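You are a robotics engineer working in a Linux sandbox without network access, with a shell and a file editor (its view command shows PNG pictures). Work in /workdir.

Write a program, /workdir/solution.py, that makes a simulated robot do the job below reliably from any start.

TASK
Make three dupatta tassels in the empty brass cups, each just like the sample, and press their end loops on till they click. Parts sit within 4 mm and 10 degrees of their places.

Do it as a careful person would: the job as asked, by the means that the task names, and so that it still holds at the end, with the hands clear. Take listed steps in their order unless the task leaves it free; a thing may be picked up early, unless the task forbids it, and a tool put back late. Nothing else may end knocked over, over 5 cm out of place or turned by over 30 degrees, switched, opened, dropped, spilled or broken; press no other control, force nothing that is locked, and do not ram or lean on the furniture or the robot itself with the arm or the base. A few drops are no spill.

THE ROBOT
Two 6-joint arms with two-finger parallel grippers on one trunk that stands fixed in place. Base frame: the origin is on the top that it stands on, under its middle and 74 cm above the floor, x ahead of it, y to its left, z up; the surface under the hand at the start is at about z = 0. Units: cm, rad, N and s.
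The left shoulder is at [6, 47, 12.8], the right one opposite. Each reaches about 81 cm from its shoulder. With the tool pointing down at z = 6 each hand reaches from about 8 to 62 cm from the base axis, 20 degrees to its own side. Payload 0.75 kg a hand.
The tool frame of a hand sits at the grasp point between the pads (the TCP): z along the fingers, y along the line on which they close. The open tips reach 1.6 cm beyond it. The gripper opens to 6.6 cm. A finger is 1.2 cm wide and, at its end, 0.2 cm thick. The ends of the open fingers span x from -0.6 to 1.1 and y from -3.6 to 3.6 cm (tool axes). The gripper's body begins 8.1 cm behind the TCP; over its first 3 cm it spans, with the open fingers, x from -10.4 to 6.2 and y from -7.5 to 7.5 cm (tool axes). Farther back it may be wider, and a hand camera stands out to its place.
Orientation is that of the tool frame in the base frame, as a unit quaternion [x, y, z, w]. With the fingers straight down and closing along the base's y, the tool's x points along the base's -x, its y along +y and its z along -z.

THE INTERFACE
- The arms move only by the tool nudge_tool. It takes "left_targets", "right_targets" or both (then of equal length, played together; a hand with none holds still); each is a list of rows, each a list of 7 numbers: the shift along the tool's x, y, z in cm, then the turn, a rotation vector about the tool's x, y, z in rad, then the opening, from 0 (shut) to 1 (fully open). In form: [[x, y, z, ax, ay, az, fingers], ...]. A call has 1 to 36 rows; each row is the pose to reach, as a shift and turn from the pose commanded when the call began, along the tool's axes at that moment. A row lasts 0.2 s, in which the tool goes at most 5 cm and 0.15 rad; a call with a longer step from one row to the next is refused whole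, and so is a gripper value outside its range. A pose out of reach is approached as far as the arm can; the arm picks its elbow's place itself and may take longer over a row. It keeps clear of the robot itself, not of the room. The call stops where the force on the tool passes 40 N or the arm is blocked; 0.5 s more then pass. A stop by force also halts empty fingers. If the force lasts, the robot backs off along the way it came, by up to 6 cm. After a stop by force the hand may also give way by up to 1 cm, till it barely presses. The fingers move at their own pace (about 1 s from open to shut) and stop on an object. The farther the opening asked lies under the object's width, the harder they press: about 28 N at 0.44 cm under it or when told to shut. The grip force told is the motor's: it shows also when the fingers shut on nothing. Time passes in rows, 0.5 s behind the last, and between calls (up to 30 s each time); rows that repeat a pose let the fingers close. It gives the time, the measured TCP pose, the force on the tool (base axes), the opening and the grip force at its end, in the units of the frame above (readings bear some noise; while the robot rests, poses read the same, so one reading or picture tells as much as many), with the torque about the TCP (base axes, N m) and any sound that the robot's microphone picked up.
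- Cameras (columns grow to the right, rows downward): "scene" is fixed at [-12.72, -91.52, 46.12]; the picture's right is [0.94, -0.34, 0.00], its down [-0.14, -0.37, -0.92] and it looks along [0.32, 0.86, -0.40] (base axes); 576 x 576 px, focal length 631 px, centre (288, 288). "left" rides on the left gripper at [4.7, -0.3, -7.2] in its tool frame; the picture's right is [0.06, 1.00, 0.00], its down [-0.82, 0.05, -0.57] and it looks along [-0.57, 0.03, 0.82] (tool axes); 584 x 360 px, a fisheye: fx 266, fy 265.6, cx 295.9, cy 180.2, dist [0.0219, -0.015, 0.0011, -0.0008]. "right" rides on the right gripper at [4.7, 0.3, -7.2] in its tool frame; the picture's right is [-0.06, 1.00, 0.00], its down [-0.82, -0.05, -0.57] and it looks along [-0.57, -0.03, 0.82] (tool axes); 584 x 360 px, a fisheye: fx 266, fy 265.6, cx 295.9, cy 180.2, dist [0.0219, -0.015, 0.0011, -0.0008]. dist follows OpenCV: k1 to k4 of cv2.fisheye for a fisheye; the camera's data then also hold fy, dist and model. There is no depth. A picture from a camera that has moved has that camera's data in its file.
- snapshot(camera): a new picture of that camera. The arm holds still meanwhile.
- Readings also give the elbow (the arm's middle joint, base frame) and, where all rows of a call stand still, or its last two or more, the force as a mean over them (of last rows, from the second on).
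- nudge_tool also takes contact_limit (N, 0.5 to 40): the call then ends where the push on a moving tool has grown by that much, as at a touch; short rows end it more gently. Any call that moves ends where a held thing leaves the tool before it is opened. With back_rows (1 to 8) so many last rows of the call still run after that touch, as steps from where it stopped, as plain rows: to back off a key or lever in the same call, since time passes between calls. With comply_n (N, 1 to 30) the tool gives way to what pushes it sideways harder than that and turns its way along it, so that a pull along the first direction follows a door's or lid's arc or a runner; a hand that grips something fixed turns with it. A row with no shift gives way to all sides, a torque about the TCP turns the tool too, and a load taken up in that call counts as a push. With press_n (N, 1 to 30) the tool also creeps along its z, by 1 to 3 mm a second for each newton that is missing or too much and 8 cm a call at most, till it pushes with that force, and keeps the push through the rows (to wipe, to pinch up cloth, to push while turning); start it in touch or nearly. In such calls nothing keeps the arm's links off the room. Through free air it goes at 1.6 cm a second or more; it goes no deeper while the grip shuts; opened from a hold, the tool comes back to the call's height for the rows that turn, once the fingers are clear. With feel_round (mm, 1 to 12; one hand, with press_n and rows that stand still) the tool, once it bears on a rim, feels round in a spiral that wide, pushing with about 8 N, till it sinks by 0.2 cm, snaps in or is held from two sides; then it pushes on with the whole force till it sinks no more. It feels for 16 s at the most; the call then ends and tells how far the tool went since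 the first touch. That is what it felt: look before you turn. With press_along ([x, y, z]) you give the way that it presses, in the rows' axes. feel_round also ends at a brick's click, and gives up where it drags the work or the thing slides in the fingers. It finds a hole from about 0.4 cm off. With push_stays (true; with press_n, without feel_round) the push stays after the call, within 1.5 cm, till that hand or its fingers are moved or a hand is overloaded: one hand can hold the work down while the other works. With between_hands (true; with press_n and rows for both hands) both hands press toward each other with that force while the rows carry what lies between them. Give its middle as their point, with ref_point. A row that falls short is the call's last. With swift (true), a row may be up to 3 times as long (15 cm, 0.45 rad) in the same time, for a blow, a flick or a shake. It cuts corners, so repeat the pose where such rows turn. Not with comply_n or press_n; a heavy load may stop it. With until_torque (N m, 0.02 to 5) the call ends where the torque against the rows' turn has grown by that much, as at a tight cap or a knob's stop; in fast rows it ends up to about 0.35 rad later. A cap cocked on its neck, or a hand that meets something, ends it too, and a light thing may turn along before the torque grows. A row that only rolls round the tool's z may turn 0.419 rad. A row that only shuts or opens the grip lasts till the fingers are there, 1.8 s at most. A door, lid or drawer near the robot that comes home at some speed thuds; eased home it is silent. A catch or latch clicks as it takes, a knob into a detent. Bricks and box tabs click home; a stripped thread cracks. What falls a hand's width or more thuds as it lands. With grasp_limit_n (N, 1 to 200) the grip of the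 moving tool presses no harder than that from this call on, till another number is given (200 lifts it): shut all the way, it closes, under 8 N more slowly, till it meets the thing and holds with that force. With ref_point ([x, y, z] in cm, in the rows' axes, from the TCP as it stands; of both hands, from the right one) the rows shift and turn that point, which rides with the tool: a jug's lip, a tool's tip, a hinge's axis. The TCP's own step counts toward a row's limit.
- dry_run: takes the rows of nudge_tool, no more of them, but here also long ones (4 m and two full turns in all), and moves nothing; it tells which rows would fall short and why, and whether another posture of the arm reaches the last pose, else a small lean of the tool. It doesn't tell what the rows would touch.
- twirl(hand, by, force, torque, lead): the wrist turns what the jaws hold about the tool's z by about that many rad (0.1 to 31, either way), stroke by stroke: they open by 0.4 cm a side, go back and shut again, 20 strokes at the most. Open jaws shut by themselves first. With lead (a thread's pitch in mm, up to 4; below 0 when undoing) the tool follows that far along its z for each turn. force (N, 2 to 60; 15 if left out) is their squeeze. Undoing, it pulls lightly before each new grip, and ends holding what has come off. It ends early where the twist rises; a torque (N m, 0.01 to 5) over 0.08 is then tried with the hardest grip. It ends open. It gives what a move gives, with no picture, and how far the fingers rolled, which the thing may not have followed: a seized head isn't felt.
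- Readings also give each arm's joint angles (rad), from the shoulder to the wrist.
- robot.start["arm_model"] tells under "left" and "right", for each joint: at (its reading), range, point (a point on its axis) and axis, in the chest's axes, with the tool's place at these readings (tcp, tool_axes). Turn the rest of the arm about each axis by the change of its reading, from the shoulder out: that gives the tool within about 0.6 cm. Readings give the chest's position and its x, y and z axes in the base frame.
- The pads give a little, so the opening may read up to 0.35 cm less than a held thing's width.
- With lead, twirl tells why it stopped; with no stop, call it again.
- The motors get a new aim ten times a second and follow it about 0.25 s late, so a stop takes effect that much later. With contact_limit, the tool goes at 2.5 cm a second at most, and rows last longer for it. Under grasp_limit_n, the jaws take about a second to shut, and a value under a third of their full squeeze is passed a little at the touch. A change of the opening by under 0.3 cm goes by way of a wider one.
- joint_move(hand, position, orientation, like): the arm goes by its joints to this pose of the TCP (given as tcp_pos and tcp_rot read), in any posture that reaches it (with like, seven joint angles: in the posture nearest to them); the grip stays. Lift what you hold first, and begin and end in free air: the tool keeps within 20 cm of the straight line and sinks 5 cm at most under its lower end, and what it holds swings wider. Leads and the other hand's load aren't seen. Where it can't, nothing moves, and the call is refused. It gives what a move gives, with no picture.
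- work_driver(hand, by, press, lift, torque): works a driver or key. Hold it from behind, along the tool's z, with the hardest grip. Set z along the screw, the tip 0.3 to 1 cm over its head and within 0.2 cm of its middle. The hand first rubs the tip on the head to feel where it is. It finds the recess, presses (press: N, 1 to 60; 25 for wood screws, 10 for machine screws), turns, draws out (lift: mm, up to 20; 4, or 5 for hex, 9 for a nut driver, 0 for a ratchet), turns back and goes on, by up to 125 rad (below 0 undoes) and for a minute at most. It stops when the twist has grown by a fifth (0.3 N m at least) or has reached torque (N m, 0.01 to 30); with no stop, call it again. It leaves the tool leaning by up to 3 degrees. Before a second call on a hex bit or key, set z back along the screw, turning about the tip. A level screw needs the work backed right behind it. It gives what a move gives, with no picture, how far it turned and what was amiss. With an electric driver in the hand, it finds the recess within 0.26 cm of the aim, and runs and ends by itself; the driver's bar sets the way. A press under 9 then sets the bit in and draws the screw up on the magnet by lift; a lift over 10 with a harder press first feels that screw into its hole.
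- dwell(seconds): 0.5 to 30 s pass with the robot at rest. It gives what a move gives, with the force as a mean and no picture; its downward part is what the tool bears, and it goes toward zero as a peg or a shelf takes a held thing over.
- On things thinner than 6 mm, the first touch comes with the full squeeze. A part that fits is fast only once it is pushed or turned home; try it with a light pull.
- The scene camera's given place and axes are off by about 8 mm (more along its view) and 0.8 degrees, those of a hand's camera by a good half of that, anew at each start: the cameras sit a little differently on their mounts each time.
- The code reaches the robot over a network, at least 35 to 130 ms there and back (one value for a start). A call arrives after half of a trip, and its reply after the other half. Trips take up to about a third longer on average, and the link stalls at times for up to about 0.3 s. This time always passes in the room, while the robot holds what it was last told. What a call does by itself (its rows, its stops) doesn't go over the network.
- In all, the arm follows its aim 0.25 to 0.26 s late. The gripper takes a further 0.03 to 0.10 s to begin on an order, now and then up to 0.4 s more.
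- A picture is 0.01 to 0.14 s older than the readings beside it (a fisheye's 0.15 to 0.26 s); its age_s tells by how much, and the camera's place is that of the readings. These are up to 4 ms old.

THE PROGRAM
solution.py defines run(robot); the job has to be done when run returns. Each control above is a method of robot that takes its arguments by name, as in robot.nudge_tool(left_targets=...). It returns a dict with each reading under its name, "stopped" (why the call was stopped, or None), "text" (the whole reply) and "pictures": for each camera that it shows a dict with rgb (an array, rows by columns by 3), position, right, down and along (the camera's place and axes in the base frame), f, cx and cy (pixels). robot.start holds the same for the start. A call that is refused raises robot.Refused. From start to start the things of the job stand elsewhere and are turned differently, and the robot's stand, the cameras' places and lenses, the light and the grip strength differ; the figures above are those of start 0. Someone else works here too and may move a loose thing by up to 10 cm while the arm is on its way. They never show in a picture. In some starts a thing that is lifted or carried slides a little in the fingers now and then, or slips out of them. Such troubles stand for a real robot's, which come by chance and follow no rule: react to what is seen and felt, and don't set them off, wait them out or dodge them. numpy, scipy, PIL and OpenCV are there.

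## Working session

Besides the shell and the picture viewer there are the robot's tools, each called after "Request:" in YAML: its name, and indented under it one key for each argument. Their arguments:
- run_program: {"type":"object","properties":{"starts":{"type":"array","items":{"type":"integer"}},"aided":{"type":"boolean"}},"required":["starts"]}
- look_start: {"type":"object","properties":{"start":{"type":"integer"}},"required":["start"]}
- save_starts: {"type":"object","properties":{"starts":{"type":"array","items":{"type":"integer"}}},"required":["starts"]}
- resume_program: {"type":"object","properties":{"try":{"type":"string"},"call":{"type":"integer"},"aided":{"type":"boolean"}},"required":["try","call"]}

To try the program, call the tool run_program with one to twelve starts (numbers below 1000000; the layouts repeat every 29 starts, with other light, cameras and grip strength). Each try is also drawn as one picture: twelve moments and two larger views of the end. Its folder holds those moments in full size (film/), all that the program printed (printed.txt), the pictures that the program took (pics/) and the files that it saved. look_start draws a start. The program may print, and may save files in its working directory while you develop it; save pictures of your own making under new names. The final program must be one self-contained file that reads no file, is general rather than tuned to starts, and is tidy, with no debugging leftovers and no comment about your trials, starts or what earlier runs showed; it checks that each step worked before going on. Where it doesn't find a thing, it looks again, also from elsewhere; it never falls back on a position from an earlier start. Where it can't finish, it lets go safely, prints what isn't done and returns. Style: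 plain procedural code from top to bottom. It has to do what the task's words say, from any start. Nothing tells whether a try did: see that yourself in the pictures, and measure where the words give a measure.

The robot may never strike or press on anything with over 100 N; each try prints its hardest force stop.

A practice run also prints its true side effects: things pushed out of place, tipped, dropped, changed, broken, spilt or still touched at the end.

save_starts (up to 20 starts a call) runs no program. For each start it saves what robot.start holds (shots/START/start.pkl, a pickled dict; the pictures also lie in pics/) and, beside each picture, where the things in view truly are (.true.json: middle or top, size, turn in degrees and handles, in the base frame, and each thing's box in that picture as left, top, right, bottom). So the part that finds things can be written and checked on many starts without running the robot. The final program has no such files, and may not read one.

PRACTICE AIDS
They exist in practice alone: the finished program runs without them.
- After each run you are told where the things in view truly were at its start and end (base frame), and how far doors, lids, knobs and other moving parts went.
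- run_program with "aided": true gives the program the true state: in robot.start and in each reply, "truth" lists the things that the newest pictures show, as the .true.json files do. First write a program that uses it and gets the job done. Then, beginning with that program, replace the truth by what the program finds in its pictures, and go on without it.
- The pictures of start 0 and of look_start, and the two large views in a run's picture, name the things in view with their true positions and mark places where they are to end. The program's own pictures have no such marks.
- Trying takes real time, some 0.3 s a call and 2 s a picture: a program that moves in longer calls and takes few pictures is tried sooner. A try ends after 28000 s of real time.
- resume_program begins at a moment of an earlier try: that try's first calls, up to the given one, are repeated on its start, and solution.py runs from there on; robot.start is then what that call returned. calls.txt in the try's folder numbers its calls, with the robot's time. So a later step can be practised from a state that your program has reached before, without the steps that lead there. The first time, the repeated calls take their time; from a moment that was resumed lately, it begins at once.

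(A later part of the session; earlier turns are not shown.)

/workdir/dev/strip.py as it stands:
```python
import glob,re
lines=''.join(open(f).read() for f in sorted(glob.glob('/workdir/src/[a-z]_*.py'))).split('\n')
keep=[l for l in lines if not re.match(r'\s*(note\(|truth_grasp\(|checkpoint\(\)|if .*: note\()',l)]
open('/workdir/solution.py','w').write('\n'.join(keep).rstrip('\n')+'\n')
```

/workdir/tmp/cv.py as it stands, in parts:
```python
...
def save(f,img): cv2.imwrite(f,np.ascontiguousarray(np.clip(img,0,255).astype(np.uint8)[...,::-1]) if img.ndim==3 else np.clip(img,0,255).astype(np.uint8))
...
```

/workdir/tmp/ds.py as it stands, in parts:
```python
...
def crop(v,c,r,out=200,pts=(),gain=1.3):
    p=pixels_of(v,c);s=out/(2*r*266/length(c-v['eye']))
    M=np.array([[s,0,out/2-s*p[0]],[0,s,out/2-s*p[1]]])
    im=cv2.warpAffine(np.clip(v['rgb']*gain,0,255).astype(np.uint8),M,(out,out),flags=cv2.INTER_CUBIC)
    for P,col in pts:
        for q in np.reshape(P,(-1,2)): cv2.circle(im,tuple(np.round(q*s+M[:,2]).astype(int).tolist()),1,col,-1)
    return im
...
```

View /workdir/runs/034_start304/film.png

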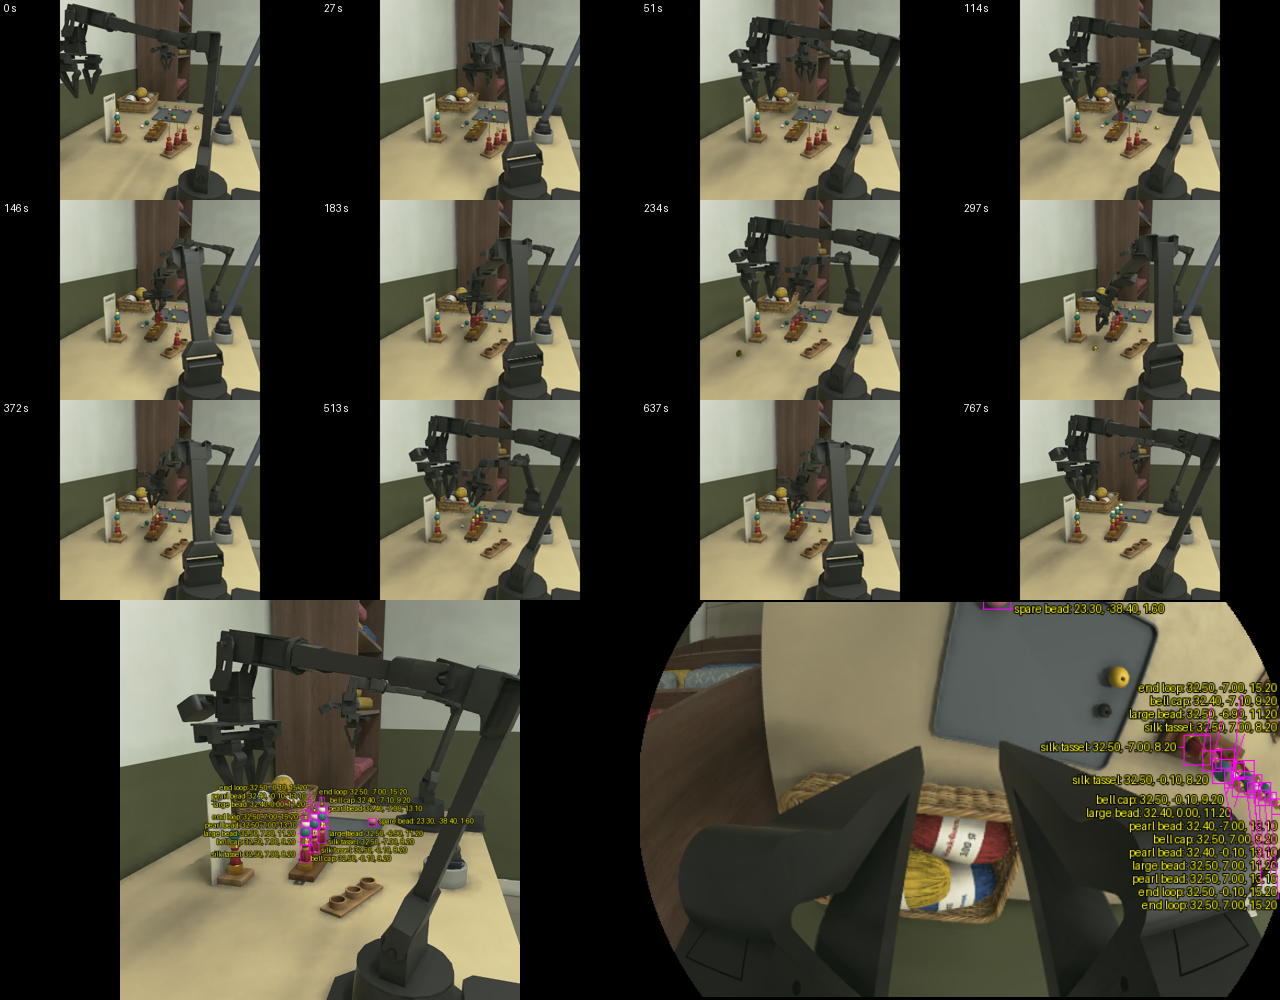

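```bash
cd /workdir; ls runs/034_start304 runs/034_start304/film; grep -n -i -E "left the tool|thud" runs/034_start304/calls.txt | head; for s in 230 1015 300 301 302 303 304 305 306 307 308 309; do echo "== $s"; cat runs/034_start$s/printed.txt; echo; done
```

```text
runs/034_start304:
calls.txt
film
film.png
pics
printed.txt
solution.py

runs/034_start304/film:
00_0s.png
01_27s.png
02_51s.png
03_114s.png
04_146s.png
05_183s.png
06_234s.png
07_297s.png
08_372s.png
09_513s.png
10_637s.png
11_767s.png
== 230
Tassel 1 is done.
Tassel 2 is done.
Tassel 3 is done.

== 1015
Setback: a cap is not where it was
Tassel 1 is done.
Tassel 2 is done.
Tassel 3 is done.

== 300
Tassel 1 is done.
Tassel 2 is done.
Tassel 3 is done.

== 301
Setback: a cap is not where it was
Tassel 1 is done.
Tassel 2 is done.
Tassel 3 is done.

== 302
Tassel 1 is done.
Tassel 2 is done.
Tassel 3 is done.

== 303
Setback: a cap is not where it was
Tassel 1 is done.
Tassel 2 is done.
Tassel 3 is done.

== 304
Setback: the left hand was stopped: stopped in row 16 (left hand): the held thing left the tool; the commanded pose is now the measured one
Tassel 1 is done.
Tassel 2 is done.
Tassel 3 is done.

== 305
Setback: a loop is not where it was
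Setback: a loop is not where it was
Tassel 1 is done.
Tassel 2 is done.
Tassel 3 is done.

== 306
Tassel 1 is done.
Tassel 2 is done.
Tassel 3 is done.

== 307
Tassel 1 is done.
Tassel 2 is done.
Tassel 3 is done.

== 308
Setback: the fingers did not close on the bead
Tassel 1 is done.
Tassel 2 is done.
Tassel 3 is done.

== 309
Setback: the pearl does not go onto the pin
Tassel 1 is done.
Tassel 2 is done.
Tassel 3 is done.
```

View /workdir/runs/034_start309/film.png

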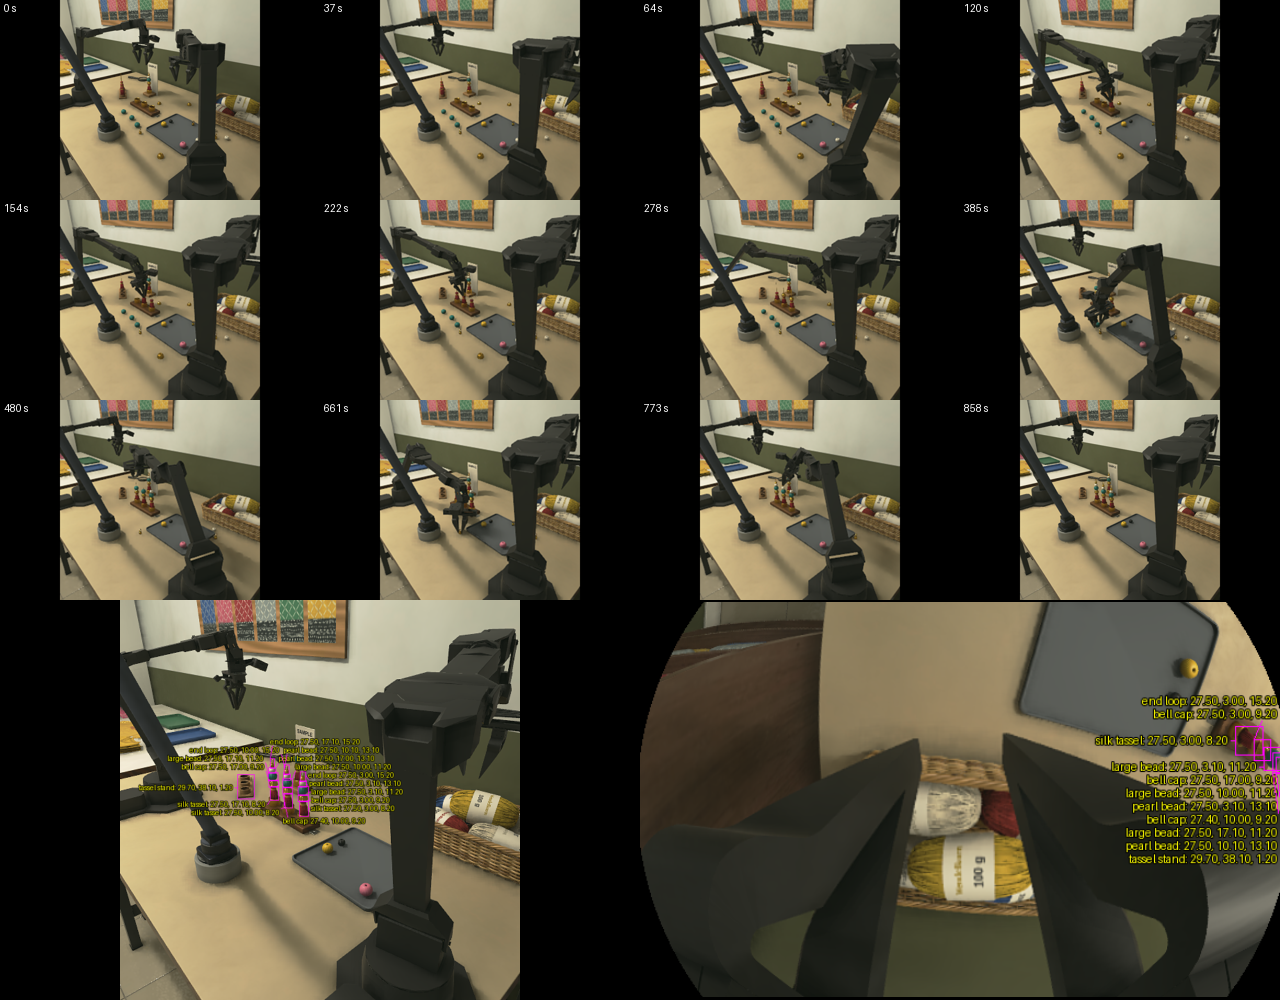

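```bash
cd /workdir; python3 -c "
from PIL import Image
ims=[Image.open('runs/034_start304/film/'+n).convert('RGB') for n in ['05_183s.png','06_234s.png','07_297s.png','08_372s.png']]
print(ims[0].size)
W=ims[0].size[0]
out=Image.new('RGB',(1400,1000))
for i,im in enumerate(ims):
    c=im.crop((0,int(W*0.42),int(W*0.7),int(W*0.92))).resize((700,500),Image.LANCZOS)
    out.paste(c,((i%2)*700,(i//2)*500))
out.save('tmp/v304.png')
"; head -3 runs/034_start304/calls.txt; awk '{print}' runs/034_start304/calls.txt | grep -n -E " 2(2[0-9]|3[0-9]|4[0-9])\.[0-9]" | cut -c1-200 | head -30
```

```text
(640, 400)
1 0.8 s joint_move
2 2.6 s nudge_tool
3 3.3 s joint_move
162:162 220.2 s nudge_tool
163:163 221.3 s nudge_tool
164:164 223.3 s nudge_tool
165:165 224.1 s joint_move
166:166 228.6 s nudge_tool
167:167 233.5 s nudge_tool
168:168 233.6 s snapshot
169:169 238.7 s nudge_tool
170:170 241.9 s nudge_tool
171:171 242.0 s snapshot
172:172 245.6 s nudge_tool
173:173 245.7 s snapshot
174:174 249.9 s nudge_tool
```

View /workdir/tmp/v304.png

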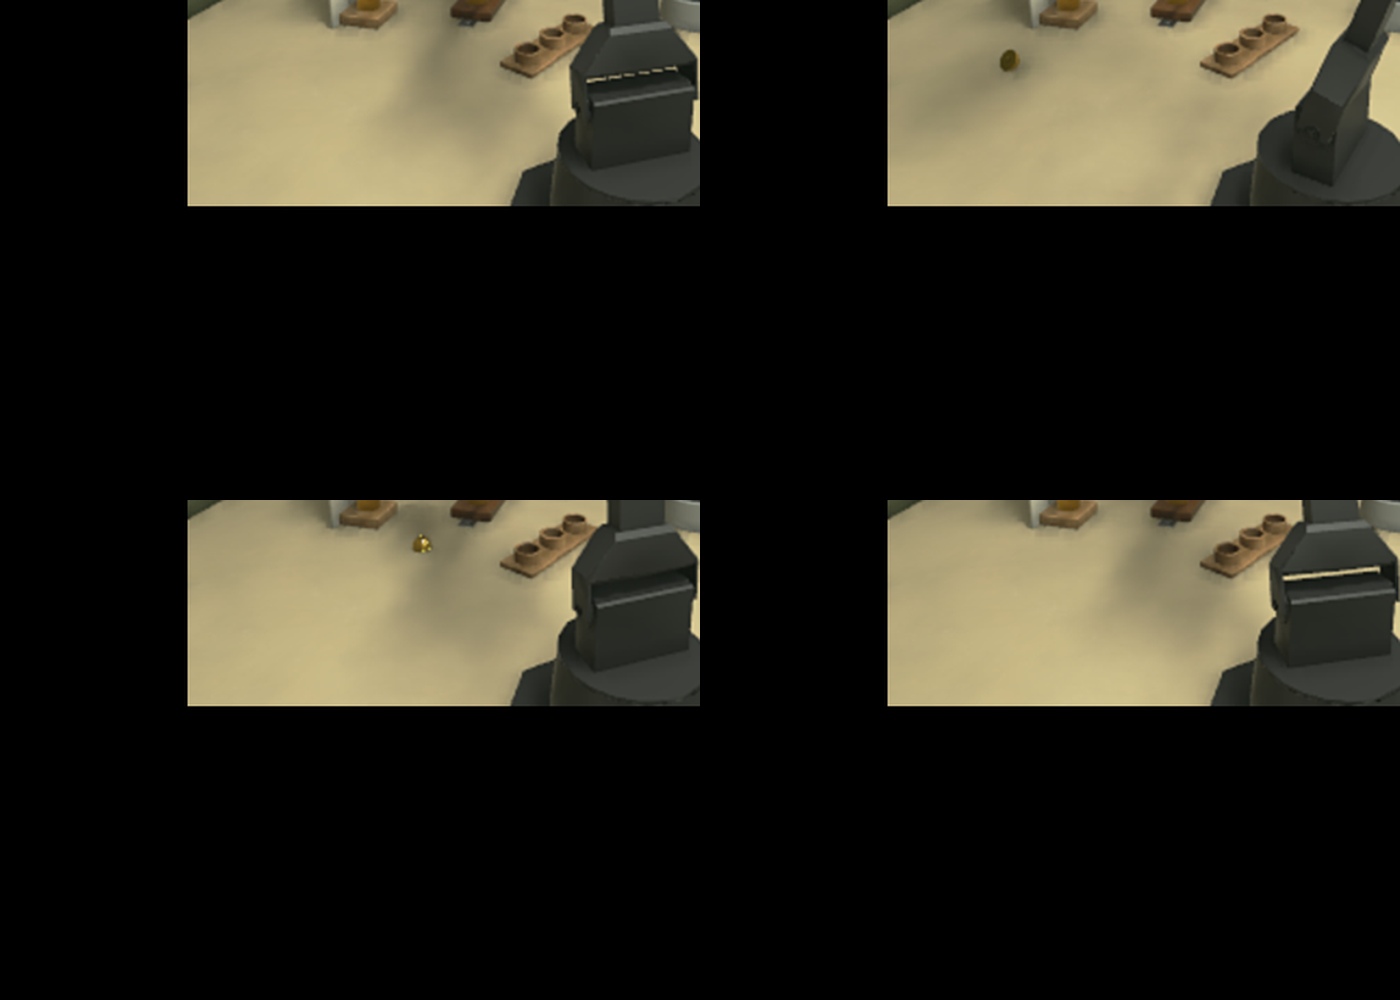

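Request:
run_program:
  starts: [310,311,312,313,314,315,316,317,318,319,320,321]

```text
start 310: the program ran to its end; ended at 696 s after 521 calls; force stops 0; side effects: none; picture: runs/035_start310/film.png
truly, at the start (base frame, cm): silk tassel middle [30.6, 42.7, 7.2], turned -98.0 degrees; bell cap middle [33.2, 17.6, 0.8], turned -70.0 degrees; large bead middle [34.8, 9.7, 1.2], turned 26.0 degrees; pearl bead middle [12.7, -18.3, 1.2], turned 131.0 degrees; silk tassel middle [29.8, 37.0, 7.2], turned -98.0 degrees; bell cap middle [39.2, 4.5, 0.8], turned -147.0 degrees; large bead middle [19.1, -33.2, 1.6], turned -160.0 degrees; pearl bead middle [36.8, -25.5, 0.8], turned 63.0 degrees; silk tassel middle [29.0, 31.2, 7.2], turned -98.0 degrees; bell cap middle [46.4, -4.7, 0.8], turned -137.0 degrees; large bead middle [27.8, -13.9, 1.6], turned 179.0 degrees; pearl bead middle [27.1, -19.6, 1.2], turned -36.0 degrees; end loop middle [13.9, -26.3, 1.7], turned 117.0 degrees; end loop middle [34.7, -20.2, 1.3], turned -67.0 degrees; end loop middle [9.4, 2.1, 1.3], turned -28.0 degrees; ball of yarn middle [48.1, -26.9, 4.7], turned -97.0 degrees
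truly, at the end (base frame, cm): silk tassel middle [27.5, 2.9, 8.2], turned -139.0 degrees; bell cap middle [27.4, 10.0, 9.2], turned -106.0 degrees; large bead middle [27.4, 17.0, 11.2], turned 7.0 degrees; pearl bead middle [27.5, 16.9, 13.1], turned 160.0 degrees; silk tassel middle [27.4, 10.1, 8.2], turned -134.0 degrees; bell cap middle [27.4, 17.0, 9.2], turned -145.0 degrees; large bead middle [27.5, 2.9, 11.2], turned -168.0 degrees; pearl bead middle [27.5, 2.9, 13.1], turned 125.0 degrees; silk tassel middle [27.4, 17.0, 8.2], turned -119.0 degrees; bell cap middle [27.5, 2.9, 9.2], turned -115.0 degrees; large bead middle [27.5, 10.0, 11.2], turned 177.0 degrees; pearl bead middle [27.5, 10.1, 13.1], turned 13.0 degrees; end loop middle [27.5, 2.9, 15.2], turned 88.0 degrees; end loop middle [27.4, 10.1, 15.2], turned -91.0 degrees; end loop middle [27.4, 17.0, 15.2], turned 87.0 degrees; tassel stand middle [29.7, 37.0, 1.2], turned -98.0 degrees
Setback: a pearl is not where it was
Tassel 1 is done.
Tassel 2 is done.
Tassel 3 is done.

start 311: the program ran to its end; ended at 853 s after 610 calls; force stops 0; side effects: none; picture: runs/035_start311/film.png
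truly, at the start (base frame, cm): silk tassel middle [33.0, 37.8, 7.2], turned -89.0 degrees; bell cap middle [36.8, 4.7, 0.8], turned -50.0 degrees; large bead middle [24.9, -40.4, 1.2], turned -152.0 degrees; pearl bead middle [-0.2, -13.6, 0.8], turned -88.0 degrees; silk tassel middle [33.1, 32.0, 7.2], turned -89.0 degrees; bell cap middle [33.3, -15.1, 1.2], turned 114.0 degrees; large bead middle [6.1, -25.1, 1.2], turned -145.0 degrees; pearl bead middle [45.2, -1.1, 0.8], turned 59.0 degrees; silk tassel middle [33.2, 26.2, 7.2], turned -89.0 degrees; bell cap middle [17.3, 4.2, 0.8], turned 38.0 degrees; large bead middle [22.2, -18.7, 1.6], turned -170.0 degrees; pearl bead middle [34.2, -10.6, 1.2], turned -109.0 degrees; end loop middle [20.1, -1.3, 1.3], turned 100.0 degrees; end loop middle [38.5, -30.4, 1.3], turned 62.0 degrees; spare bead middle [27.9, -11.6, 1.2], turned -90.0 degrees; spare bead middle [23.1, -11.6, 1.6], turned -90.0 degrees
truly, at the end (base frame, cm): silk tassel middle [27.5, 3.0, 8.2], turned -134.0 degrees; bell cap middle [27.4, 10.1, 9.2], turned -14.0 degrees; large bead middle [27.5, 3.0, 11.2], turned -133.0 degrees; pearl bead middle [27.5, 3.0, 13.1], turned -121.0 degrees; silk tassel middle [27.5, 10.1, 8.2], turned -118.0 degrees; bell cap middle [27.4, 2.9, 9.2], turned 158.0 degrees; large bead middle [27.4, 10.1, 11.2], turned 157.0 degrees; pearl bead middle [27.5, 17.2, 13.1], turned 46.0 degrees; silk tassel middle [27.5, 17.1, 8.2], turned -105.0 degrees; bell cap middle [27.6, 17.1, 9.2], turned 58.0 degrees; large bead middle [27.5, 17.1, 11.2], turned -147.0 degrees; pearl bead middle [27.5, 10.1, 13.1], turned -102.0 degrees; end loop middle [27.5, 3.0, 15.2], turned 91.0 degrees; end loop middle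 [27.5, 10.1, 15.2], turned 98.0 degrees; end loop middle [27.5, 17.1, 15.2], turned -92.0 degrees; tassel stand middle [32.8, 32.1, 1.2], turned -88.0 degrees
Setback: the left hand was stopped: stopped in row 5 (left hand): the held thing left the tool; the commanded pose is now the measured one
Setback: a bead is not where it was
Tassel 1 is done.
Tassel 2 is done.
Tassel 3 is done.

start 312: the program ran to its end; ended at 742 s after 579 calls; force stops 0; side effects: none; picture: runs/035_start312/film.png
truly, at the start (base frame, cm): silk tassel middle [33.7, 46.7, 7.2], turned -90.0 degrees; bell cap middle [40.7, -9.4, 1.2], turned -69.0 degrees; large bead middle [26.1, -15.0, 1.6], turned 91.0 degrees; pearl bead middle [25.8, -23.7, 1.2], turned 155.0 degrees; silk tassel middle [33.7, 40.9, 7.2], turned -90.0 degrees; bell cap middle [19.2, 10.9, 0.8], turned 136.0 degrees; large bead middle [48.1, -1.7, 1.2], turned 130.0 degrees; pearl bead middle [40.5, -0.9, 0.8], turned -18.0 degrees; silk tassel middle [33.7, 35.1, 7.2], turned -90.0 degrees; bell cap middle [49.5, 7.2, 0.8], turned -160.0 degrees; large bead middle [40.0, 16.5, 1.2], turned -113.0 degrees; pearl bead middle [10.8, -18.1, 0.8], turned 68.0 degrees; end loop middle [30.1, -16.0, 1.7], turned -63.0 degrees; end loop middle [32.1, -34.8, 1.3], turned -70.0 degrees; end loop middle [10.0, -2.9, 1.3], turned 86.0 degrees; spare bead middle [33.9, -10.2, 1.2], turned -85.0 degrees
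truly, at the end (base frame, cm): silk tassel middle [32.5, 3.1, 8.2], turned -134.0 degrees; bell cap middle [32.5, 3.0, 9.2], turned -28.0 degrees; large bead middle [32.4, 3.1, 11.2], turned 125.0 degrees; pearl bead middle [32.5, 3.0, 13.1], turned 138.0 degrees; silk tassel middle [32.4, 10.0, 8.2], turned -117.0 degrees; bell cap middle [32.4, 10.0, 9.2], turned 152.0 degrees; large bead middle [32.4, 17.1, 11.2], turned 130.0 degrees; pearl bead middle [32.4, 10.1, 13.1], turned -18.0 degrees; silk tassel middle [32.4, 17.0, 8.2], turned -118.0 degrees; bell cap middle [32.4, 17.0, 9.2], turned -166.0 degrees; large bead middle [32.4, 10.1, 11.2], turned -125.0 degrees; pearl bead middle [32.5, 17.1, 13.1], turned 106.0 degrees; end loop middle [32.5, 3.1, 15.2], turned -89.0 degrees; end loop middle [32.4, 10.0, 15.2], turned -89.0 degrees; end loop middle [32.4, 17.0, 15.2], turned 81.0 degrees; tassel stand middle [33.7, 40.9, 1.2], turned -90.0 degrees
Tassel 1 is done.
Tassel 2 is done.
Tassel 3 is done.

start 313: the program ran to its end; ended at 752 s after 568 calls; force stops 0; side effects: none; picture: runs/035_start313/film.png
truly, at the start (base frame, cm): silk tassel middle [37.7, 30.5, 7.2], turned -103.0 degrees; bell cap middle [16.8, -7.0, 0.8], turned 29.0 degrees; large bead middle [19.2, -39.0, 1.2], turned 119.0 degrees; pearl bead middle [21.4, -9.1, 0.8], turned 157.0 degrees; silk tassel middle [36.4, 24.9, 7.2], turned -103.0 degrees; bell cap middle [37.9, -37.4, 1.2], turned 33.0 degrees; large bead middle [24.1, -14.1, 1.2], turned -64.0 degrees; pearl bead middle [47.3, -1.5, 0.8], turned -121.0 degrees; silk tassel middle [35.1, 19.2, 7.2], turned -103.0 degrees; bell cap middle [12.9, -16.5, 0.8], turned -113.0 degrees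; large bead middle [26.0, -48.3, 1.2], turned 43.0 degrees; pearl bead middle [43.7, -49.4, 0.8], turned -30.0 degrees; end loop middle [33.8, -28.8, 1.7], turned 83.0 degrees; end loop middle [38.9, -48.7, 1.3], turned -141.0 degrees; end loop middle [29.9, 1.9, 1.3], turned -26.0 degrees; bead tray middle [35.5, -30.0, 0.6], turned -90.0 degrees
truly, at the end (base frame, cm): silk tassel middle [37.5, -7.1, 8.2], turned -135.0 degrees; bell cap middle [37.5, 7.1, 9.2], turned 57.0 degrees; large bead middle [37.6, 0.0, 11.2], turned -145.0 degrees; pearl bead middle [37.5, -7.0, 13.1], turned 142.0 degrees; silk tassel middle [37.6, 0.0, 8.2], turned -130.0 degrees; bell cap middle [37.4, -7.0, 9.2], turned 67.0 degrees; large bead middle [37.5, 7.1, 11.2], turned -41.0 degrees; pearl bead middle [37.5, 7.0, 13.1], turned -139.0 degrees; silk tassel middle [37.5, 7.0, 8.2], turned -110.0 degrees; bell cap middle [37.5, 0.0, 9.2], turned -137.0 degrees; large bead middle [37.5, -7.0, 11.2], turned 53.0 degrees; pearl bead middle [37.6, 0.0, 13.1], turned 41.0 degrees; end loop middle [37.6, 0.0, 15.2], turned 93.0 degrees; end loop middle [37.5, -7.1, 15.2], turned -91.0 degrees; end loop middle [37.5, 7.0, 15.2], turned -86.0 degrees; spare bead middle [28.3, -38.4, 1.6], turned -90.0 degrees
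Tassel 1 is done.
Tassel 2 is done.
Tassel 3 is done.

start 314: the program ran to its end; ended at 856 s after 604 calls; force stops 0; side effects: none; picture: runs/035_start314/film.png
truly, at the start (base frame, cm): silk tassel middle [11.9, 26.9, 7.2], turned -66.0 degrees; bell cap middle [17.6, -36.8, 1.2], turned 159.0 degrees; large bead middle [9.5, -18.0, 1.2], turned 69.0 degrees; pearl bead middle [37.6, -18.4, 0.8], turned -22.0 degrees; silk tassel middle [14.3, 21.6, 7.2], turned -66.0 degrees; bell cap middle [19.8, -14.4, 0.8], turned -149.0 degrees; large bead middle [32.7, -16.8, 1.2], turned 76.0 degrees; pearl bead middle [34.1, -50.3, 0.8], turned -130.0 degrees; silk tassel middle [16.7, 16.4, 7.2], turned -66.0 degrees; bell cap middle [31.2, -38.6, 1.2], turned 145.0 degrees; large bead middle [10.9, -10.4, 1.2], turned -96.0 degrees; pearl bead middle [45.7, -11.0, 0.8], turned 94.0 degrees; end loop middle [38.7, -36.0, 1.3], turned -167.0 degrees; end loop middle [29.1, -53.9, 1.3], turned -92.0 degrees; end loop middle [16.6, -24.0, 1.7], turned 163.0 degrees; ball of yarn middle [48.1, -41.9, 4.7], turned -97.0 degrees
truly, at the end (base frame, cm): silk tassel middle [27.5, -5.0, 8.2], turned -57.0 degrees; bell cap middle [27.6, 2.0, 9.2], turned -77.0 degrees; large bead middle [27.6, 1.9, 11.2], turned 41.0 degrees; pearl bead middle [27.4, -12.0, 13.1], turned -5.0 degrees; silk tassel middle [27.5, 2.0, 8.2], turned -56.0 degrees; bell cap middle [27.6, -12.0, 9.2], turned -164.0 degrees; large bead middle [27.4, -12.0, 11.2], turned 26.0 degrees; pearl bead middle [27.6, 1.9, 13.1], turned -131.0 degrees; silk tassel middle [27.5, -12.1, 8.2], turned -88.0 degrees; bell cap middle [27.5, -5.0, 9.2], turned -161.0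 degrees; large bead middle [27.5, -5.0, 11.2], turned -116.0 degrees; pearl bead middle [27.4, -5.0, 13.1], turned 83.0 degrees; end loop middle [27.5, -12.1, 15.2], turned -90.0 degrees; end loop middle [27.5, -5.0, 15.2], turned 88.0 degrees; end loop middle [27.5, 2.0, 15.2], turned 96.0 degrees; bead tray middle [25.5, -34.9, 0.6], turned -90.0 degrees
Setback: the pearl has turned too far in the fingers
Setback: a loop's ring stands otherwise than it seemed
Setback: a loop is not where it was
Tassel 1 is done.
Tassel 2 is done.
Tassel 3 is done.

start 315: the program ran to its end; ended at 700 s after 528 calls; force stops 0; side effects: none; picture: runs/035_start315/film.png
truly, at the start (base frame, cm): silk tassel middle [45.1, 29.6, 7.2], turned -125.0 degrees; bell cap middle [8.2, -17.6, 0.8], turned 38.0 degrees; large bead middle [23.3, -15.0, 1.6], turned 175.0 degrees; pearl bead middle [10.7, -25.7, 0.8], turned 30.0 degrees; silk tassel middle [41.7, 24.9, 7.2], turned -125.0 degrees; bell cap middle [46.5, -3.8, 0.8], turned -25.0 degrees; large bead middle [32.3, -8.9, 1.2], turned -36.0 degrees; pearl bead middle [43.7, -34.6, 0.8], turned 82.0 degrees; silk tassel middle [38.4, 20.2, 7.2], turned -125.0 degrees; bell cap middle [22.7, 6.3, 0.8], turned 72.0 degrees; large bead middle [24.2, 0.3, 1.2], turned -68.0 degrees; pearl bead middle [36.9, -47.0, 0.8], turned 135.0 degrees; end loop middle [39.7, -30.3, 1.7], turned -117.0 degrees; end loop middle [36.6, -43.0, 1.3], turned -31.0 degrees; end loop middle [10.7, 2.7, 1.3], turned -144.0 degrees; spare bead middle [28.1, -16.6, 1.6], turned -90.0 degrees
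truly, at the end (base frame, cm): silk tassel middle [32.5, 12.0, 8.2], turned -158.0 degrees; bell cap middle [32.5, 5.0, 9.2], turned 18.0 degrees; large bead middle [32.5, 12.0, 11.2], turned -147.0 degrees; pearl bead middle [32.5, 5.1, 13.1], turned -18.0 degrees; silk tassel middle [32.5, 5.1, 8.2], turned 163.0 degrees; bell cap middle [32.5, -2.0, 9.2], turned -12.0 degrees; large bead middle [32.5, -1.9, 11.2], turned -67.0 degrees; pearl bead middle [32.5, -1.9, 13.1], turned 139.0 degrees; silk tassel middle [32.5, -2.0, 8.2], turned -173.0 degrees; bell cap middle [32.6, 12.1, 9.2], turned 83.0 degrees; large bead middle [32.5, 5.1, 11.2], turned -74.0 degrees; pearl bead middle [32.5, 12.1, 13.1], turned 171.0 degrees; end loop middle [32.5, 5.1, 15.2], turned -89.0 degrees; end loop middle [32.5, -2.0, 15.2], turned 88.0 degrees; end loop middle [32.5, 12.0, 15.2], turned -90.0 degrees; spare bead middle [23.3, -33.4, 1.6], turned -90.0 degrees
Tassel 1 is done.
Tassel 2 is done.
Tassel 3 is done.

start 316: the program ran to its end; ended at 671 s after 503 calls; force stops 0; side effects: none; picture: runs/035_start316/film.png
truly, at the start (base frame, cm): silk tassel middle [30.8, 35.9, 7.2], turned -118.0 degrees; bell cap middle [18.2, -12.9, 0.8], turned 85.0 degrees; large bead middle [15.4, -7.4, 1.2], turned 127.0 degrees; pearl bead middle [17.6, -29.1, 0.8], turned -62.0 degrees; silk tassel middle [28.1, 30.8, 7.2], turned -118.0 degrees; bell cap middle [26.2, -31.6, 1.2], turned -52.0 degrees; large bead middle [9.0, -20.0, 1.2], turned 3.0 degrees; pearl bead middle [23.9, 2.6, 0.8], turned 143.0 degrees; silk tassel middle [25.3, 25.7, 7.2], turned -118.0 degrees; bell cap middle [23.2, 12.7, 0.8], turned 153.0 degrees; large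 bead middle [42.7, -44.9, 1.2], turned -97.0 degrees; pearl bead middle [36.6, -48.7, 0.8], turned 28.0 degrees; end loop middle [39.4, -25.5, 1.7], turned -56.0 degrees; end loop middle [28.1, -45.4, 1.3], turned -90.0 degrees; end loop middle [15.4, 2.1, 1.3], turned -59.0 degrees; spare bead middle [32.9, -21.6, 1.2], turned -90.0 degrees
truly, at the end (base frame, cm): silk tassel middle [32.5, -7.0, 8.2], turned -142.0 degrees; bell cap middle [32.4, 7.1, 9.2], turned 107.0 degrees; large bead middle [32.5, 7.0, 11.2], turned 150.0 degrees; pearl bead middle [32.4, 0.1, 13.1], turned 3.0 degrees; silk tassel middle [32.4, 0.0, 8.2], turned -130.0 degrees; bell cap middle [32.4, -7.0, 9.2], turned -33.0 degrees; large bead middle [32.5, -7.0, 11.2], turned -26.0 degrees; pearl bead middle [32.4, 7.0, 13.1], turned 153.0 degrees; silk tassel middle [32.4, 7.0, 8.2], turned -127.0 degrees; bell cap middle [32.4, 0.0, 9.2], turned 168.0 degrees; large bead middle [32.4, 0.1, 11.2], turned -10.0 degrees; pearl bead middle [32.5, -7.0, 13.1], turned 85.0 degrees; end loop middle [32.5, -7.0, 15.2], turned 89.0 degrees; end loop middle [32.4, 0.0, 15.2], turned -91.0 degrees; end loop middle [32.4, 7.0, 15.2], turned -89.0 degrees; spare bead middle [23.3, -38.4, 1.6], turned -90.0 degrees
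Tassel 1 is done.
Tassel 2 is done.
Tassel 3 is done.

start 317: the program ran to its end; ended at 747 s after 547 calls; force stops 0; side effects: none; picture: runs/035_start317/film.png
truly, at the start (base frame, cm): silk tassel middle [33.9, 43.2, 7.2], turned -91.0 degrees; bell cap middle [13.2, -13.1, 0.8], turned -170.0 degrees; large bead middle [35.0, -37.4, 1.2], turned -5.0 degrees; pearl bead middle [36.6, -24.4, 1.2], turned 11.0 degrees; silk tassel middle [33.8, 37.4, 7.2], turned -91.0 degrees; bell cap middle [28.3, -8.5, 1.2], turned -89.0 degrees; large bead middle [26.3, 24.9, 1.2], turned 18.0 degrees; pearl bead middle [28.1, 3.4, 0.8], turned 122.0 degrees; silk tassel middle [33.6, 31.6, 7.2], turned -91.0 degrees; bell cap middle [26.5, 16.5, 0.8], turned -43.0 degrees; large bead middle [14.9, -33.2, 1.2], turned -76.0 degrees; pearl bead middle [12.6, -1.7, 0.8], turned 120.0 degrees; end loop middle [51.5, 4.3, 1.3], turned -29.0 degrees; end loop middle [42.9, -20.1, 1.7], turned 171.0 degrees; end loop middle [32.2, 15.5, 1.3], turned -104.0 degrees; spare bead middle [34.9, -10.0, 1.6], turned -87.0 degrees
truly, at the end (base frame, cm): silk tassel middle [37.5, 3.0, 8.2], turned -122.0 degrees; bell cap middle [37.5, 10.0, 9.2], turned -138.0 degrees; large bead middle [37.5, 3.0, 11.2], turned 36.0 degrees; pearl bead middle [37.4, 3.1, 13.1], turned 34.0 degrees; silk tassel middle [37.5, 10.0, 8.2], turned -123.0 degrees; bell cap middle [37.4, 3.0, 9.2], turned -88.0 degrees; large bead middle [37.4, 17.1, 11.2], turned 21.0 degrees; pearl bead middle [37.4, 10.0, 13.1], turned 136.0 degrees; silk tassel middle [37.4, 17.0, 8.2], turned -104.0 degrees; bell cap middle [37.5, 17.0, 9.2], turned -32.0 degrees; large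 bead middle [37.4, 10.1, 11.2], turned -123.0 degrees; pearl bead middle [37.4, 17.1, 13.1], turned -157.0 degrees; end loop middle [37.4, 17.0, 15.2], turned -92.0 degrees; end loop middle [37.5, 3.0, 15.2], turned -87.0 degrees; end loop middle [37.5, 10.0, 15.2], turned -90.0 degrees; tassel stand middle [33.7, 37.4, 1.2], turned -91.0 degrees
Tassel 1 is done.
Tassel 2 is done.
Tassel 3 is done.

start 318: the program ran to its end; ended at 817 s after 574 calls; force stops 0; side effects: none; picture: runs/035_start318/film.png
truly, at the start (base frame, cm): silk tassel middle [27.2, 45.6, 7.2], turned -130.0 degrees; bell cap middle [37.5, 7.6, 0.8], turned -73.0 degrees; large bead middle [38.1, -29.9, 1.2], turned -121.0 degrees; pearl bead middle [34.1, -39.8, 0.8], turned -156.0 degrees; silk tassel middle [23.4, 41.2, 7.2], turned -130.0 degrees; bell cap middle [7.9, -13.2, 0.8], turned -117.0 degrees; large bead middle [31.1, -22.8, 1.6], turned -25.0 degrees; pearl bead middle [14.7, 9.5, 0.8], turned 151.0 degrees; silk tassel middle [19.7, 36.7, 7.2], turned -130.0 degrees; bell cap middle [39.2, -2.4, 0.8], turned 86.0 degrees; large bead middle [11.9, -1.1, 1.2], turned 140.0 degrees; pearl bead middle [14.2, -36.3, 0.8], turned -100.0 degrees; end loop middle [45.9, -13.9, 1.3], turned 84.0 degrees; end loop middle [38.4, -24.2, 1.3], turned 100.0 degrees; end loop middle [4.0, -6.9, 1.3], turned 24.0 degrees; ball of yarn middle [48.1, -26.9, 4.7], turned -97.0 degrees
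truly, at the end (base frame, cm): silk tassel middle [27.5, 17.0, 8.2], turned 175.0 degrees; bell cap middle [27.4, 17.0, 9.2], turned -77.0 degrees; large bead middle [27.5, 10.0, 11.2], turned -53.0 degrees; pearl bead middle [27.6, 3.1, 13.1], turned -102.0 degrees; silk tassel middle [27.5, 10.0, 8.2], turned -170.0 degrees; bell cap middle [27.5, 3.1, 9.2], turned -136.0 degrees; large bead middle [27.5, 3.1, 11.2], turned -2.0 degrees; pearl bead middle [27.4, 10.0, 13.1], turned 172.0 degrees; silk tassel middle [27.5, 3.1, 8.2], turned -171.0 degrees; bell cap middle [27.4, 10.0, 9.2], turned 75.0 degrees; large bead middle [27.5, 17.0, 11.2], turned -147.0 degrees; pearl bead middle [27.5, 17.1, 13.1], turned 25.0 degrees; end loop middle [27.5, 17.0, 15.2], turned 85.0 degrees; end loop middle [27.5, 3.1, 15.2], turned -87.0 degrees; end loop middle [27.5, 10.0, 15.2], turned -87.0 degrees; tassel stand middle [23.4, 41.2, 1.2], turned -130.0 degrees
Tassel 1 is done.
Tassel 2 is done.
Tassel 3 is done.

start 319: the program ran to its end; ended at 707 s after 517 calls; force stops 0; side effects: none; picture: runs/035_start319/film.png
truly, at the start (base frame, cm): silk tassel middle [12.7, 33.3, 7.2], turned -92.0 degrees; bell cap middle [37.8, -34.5, 0.8], turned 45.0 degrees; pearl bead middle [24.2, -47.6, 0.8], turned 19.0 degrees; silk tassel middle [12.5, 27.5, 7.2], turned -92.0 degrees; bell cap middle [26.3, -31.9, 1.2], turned 71.0 degrees; large bead middle [38.4, -13.4, 1.2], turned 138.0 degrees; pearl bead middle [29.2, -39.7, 1.2], turned -141.0 degrees; silk tassel middle [12.3, 21.7, 7.2], turned -92.0 degrees; bell cap middle [16.3, -1.9, 0.8], turned -82.0 degrees; large bead middle [35.0, -1.9, 1.2], turned -129.0 degrees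; pearl bead middle [11.3, -12.0, 0.8], turned 1.0 degrees; end loop middle [30.2, -33.0, 1.7], turned -71.0 degrees; end loop middle [33.8, -40.5, 1.7], turned -132.0 degrees; end loop middle [1.5, -16.7, 1.3], turned 129.0 degrees; spare bead middle [27.9, -21.6, 1.2], turned -90.0 degrees; spare bead middle [23.1, -21.6, 1.6], turned -90.0 degrees
truly, at the end (base frame, cm): silk tassel middle [27.5, -7.0, 8.2], turned -95.0 degrees; bell cap middle [27.5, -7.1, 9.2], turned 107.0 degrees; large bead middle [27.5, -0.1, 11.2], turned -46.0 degrees; pearl bead middle [27.6, 6.9, 13.1], turned -21.0 degrees; silk tassel middle [27.5, 0.0, 8.2], turned -80.0 degrees; bell cap middle [27.6, 0.0, 9.2], turned 112.0 degrees; large bead middle [27.5, -7.0, 11.2], turned 152.0 degrees; pearl bead middle [27.5, 0.0, 13.1], turned -22.0 degrees; silk tassel middle [27.5, 6.9, 8.2], turned -79.0 degrees; bell cap middle [27.5, 7.0, 9.2], turned -62.0 degrees; large bead middle [27.5, 7.0, 11.2], turned -72.0 degrees; pearl bead middle [27.4, -7.0, 13.1], turned -18.0 degrees; end loop middle [27.5, 0.0, 15.2], turned -90.0 degrees; end loop middle [27.5, 6.9, 15.2], turned -89.0 degrees; end loop middle [27.5, -7.0, 15.2], turned 90.0 degrees; ball of yarn middle [53.1, -44.5, 10.5], turned -73.0 degrees
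Setback: a loop's ring stands otherwise than it seemed
Setback: a loop's ring stands otherwise than it seemed
Tassel 1 is done.
Tassel 2 is done.
Tassel 3 is done.

start 320: the program ran to its end; ended at 689 s after 514 calls; force stops 0; side effects: none; picture: runs/035_start320/film.png
truly, at the start (base frame, cm): silk tassel middle [30.8, 31.3, 7.2], turned -122.0 degrees; bell cap middle [33.5, -13.7, 0.8], turned 58.0 degrees; large bead middle [6.9, -18.9, 1.2], turned 115.0 degrees; pearl bead middle [19.3, -11.5, 0.8], turned 5.0 degrees; silk tassel middle [27.8, 26.4, 7.2], turned -122.0 degrees; bell cap middle [9.2, -28.9, 0.8], turned 133.0 degrees; large bead middle [21.7, -47.8, 1.2], turned 80.0 degrees; pearl bead middle [35.0, 10.2, 0.8], turned 106.0 degrees; silk tassel middle [24.7, 21.5, 7.2], turned -122.0 degrees; bell cap middle [45.4, -1.5, 0.8], turned -109.0 degrees; large bead middle [39.2, -1.6, 1.2], turned 157.0 degrees; pearl bead middle [23.9, -37.5, 1.2], turned -34.0 degrees; end loop middle [37.6, -25.4, 1.3], turned 153.0 degrees; end loop middle [30.4, -48.7, 1.3], turned -173.0 degrees; end loop middle [16.0, -7.5, 1.3], turned -80.0 degrees; spare bead middle [27.9, -21.6, 1.2], turned -90.0 degrees
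truly, at the end (base frame, cm): silk tassel middle [27.5, -7.0, 8.2], turned -142.0 degrees; bell cap middle [27.5, -6.9, 9.2], turned 60.0 degrees; large bead middle [27.5, 0.0, 11.2], turned 91.0 degrees; pearl bead middle [27.5, -6.9, 13.1], turned -1.0 degrees; silk tassel middle [27.5, 0.1, 8.2], turned -130.0 degrees; bell cap middle [27.6, 0.0, 9.2], turned 154.0 degrees; large bead middle [27.4, -6.9, 11.2], turned -137.0 degrees; pearl bead middle [27.5, 0.0, 13.1], turned 61.0 degrees; silk tassel middle [27.4, 7.0, 8.2], turned -132.0 degrees; bell cap middle [27.4, 7.0, 9.2], turned -106.0 degrees; large bead middle [27.5, 7.0, 11.2], turned 150.0 degrees; pearl bead middle [27.5, 7.0, 13.1], turned 50.0 degrees; end loop middle [27.5, -7.0, 15.2], turned -90.0 degrees; end loop middle [27.5, 0.1, 15.2], turned -91.0 degrees; end loop middle [27.4, 7.0, 15.2], turned -88.0 degrees; ball of yarn middle [53.1, -44.5, 10.5], turned -73.0 degrees
Tassel 1 is done.
Tassel 2 is done.
Tassel 3 is done.

start 321: the program ran to its end; ended at 781 s after 584 calls; force stops 0; side effects: none; picture: runs/035_start321/film.png
truly, at the start (base frame, cm): silk tassel middle [40.1, 38.5, 7.2], turned -78.0 degrees; bell cap middle [23.1, 7.1, 0.8], turned 127.0 degrees; large bead middle [52.9, -16.6, 1.2], turned -23.0 degrees; pearl bead middle [37.7, -7.3, 0.8], turned -152.0 degrees; silk tassel middle [41.2, 32.8, 7.2], turned -78.0 degrees; bell cap middle [17.7, -21.5, 0.8], turned -151.0 degrees; large bead middle [25.9, -6.5, 1.2], turned -120.0 degrees; pearl bead middle [17.7, -1.8, 0.8], turned -154.0 degrees; silk tassel middle [42.4, 27.1, 7.2], turned -78.0 degrees; bell cap middle [40.0, -0.9, 0.8], turned 55.0 degrees; large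 bead middle [22.3, -42.5, 1.2], turned 55.0 degrees; pearl bead middle [31.8, -22.9, 1.2], turned 85.0 degrees; end loop middle [32.6, -39.7, 1.3], turned -8.0 degrees; end loop middle [43.2, -45.3, 1.3], turned 135.0 degrees; end loop middle [23.6, -21.7, 1.7], turned -66.0 degrees; spare bead middle [32.9, -16.6, 1.2], turned -90.0 degrees
truly, at the end (base frame, cm): silk tassel middle [32.5, -2.0, 8.2], turned -125.0 degrees; bell cap middle [32.4, 12.0, 9.2], turned 140.0 degrees; large bead middle [32.5, 5.0, 11.2], turned 82.0 degrees; pearl bead middle [32.5, -2.0, 13.1], turned 171.0 degrees; silk tassel middle [32.5, 5.0, 8.2], turned -112.0 degrees; bell cap middle [32.5, -2.0, 9.2], turned -98.0 degrees; large bead middle [32.4, 12.0, 11.2], turned -134.0 degrees; pearl bead middle [32.5, 12.0, 13.1], turned -131.0 degrees; silk tassel middle [32.4, 12.0, 8.2], turned -130.0 degrees; bell cap middle [32.5, 5.0, 9.2], turned 25.0 degrees; large bead middle [32.5, -2.0, 11.2], turned -11.0 degrees; pearl bead middle [32.5, 5.0, 13.1], turned 106.0 degrees; end loop middle [32.4, 12.0, 15.2], turned 91.0 degrees; end loop middle [32.5, 5.0, 15.2], turned -101.0 degrees; end loop middle [32.5, -2.0, 15.2], turned -93.0 degrees; spare bead middle [23.3, -33.4, 1.6], turned -90.0 degrees
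Setback: a loop's ring stands otherwise than it seemed
Tassel 1 is done.
Tassel 2 is done.
Tassel 3 is done.
```

```bash
cd /workdir; cmp solution.py tmp/final_v2.py && echo same; ls src dev tmp | head -120; cat build.sh; wc -l src/*
```

```text
same
dev:
base.py
core.py
e1.py
e2.py
e3.py
e4.py
e5.py
e6.py
e7.py
kin.py
lint.py
m1.py
m10.py
m11.py
m12.py
m13.py
m2.py
m3.py
m9.py
strip.py
wrap.py

src:
a_head.py
b_arm.py
c_vision.py
d_map.py
e_plan.py
f_survey.py
g_hands.py
h_job.py
i_mend.py
j_work.py
z_run.py

tmp:
a.png
a1.py
a2.py
a3.py
a4.py
a5.py
a6.py
a7.py
a8.py
a9.py
an1.py
an2.py
an3.py
an4.py
an5.py
b.png
b1.py
b2.py
b3.py
b4.pkl
b4.py
b5.py
b6.py
b7.py
b8.py
b9.py
c1.py
cal.pkl
cal0.pkl
cal11.pkl
cal15.pkl
cal2.pkl
cal22.pkl
cal5.pkl
cal6.pkl
cal7.pkl
cv.py
dryfeat.pkl
ds.py
ds_bead.pkl
ds_cap.pkl
ds_drop.pkl
ds_heldloop.pkl
ds_loop.pkl
ds_pearl.pkl
e1.py
e2.py
e20.py
e3.py
e4.py
e40.py
e41.py
e42.py
ed.py
f1.py
f2.py
final_v1.py
final_v2.py
g.sh
lags.pkl
lay.png
lay.py
loops.pkl
mem.txt
mont.py
mount.pkl
o1.txt
o2.txt
obs.pkl
off.py
p1.py
p2.py
p3.py
p4.py
p5.py
p6.py
q1.py
q10.py
q11.py
q12.py
q13.py
q14.py
q15.py
#!/bin/bash
# build.sh [dev main]: with a dev main the program logs; without it is the final file
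cd /workdir
if [ -z "$1" ]; then python3 dev/strip.py; else cat src/[a-y]_*.py dev/wrap.py $1 > solution.py; fi
python3 -c "import ast;ast.parse(open('solution.py').read())" && wc -l solution.py
   176 src/a_head.py
   262 src/b_arm.py
   497 src/c_vision.py
   236 src/d_map.py
   210 src/e_plan.py
    80 src/f_survey.py
   374 src/g_hands.py
   159 src/h_job.py
   266 src/i_mend.py
    73 src/j_work.py
    15 src/z_run.py
  2348 total
```

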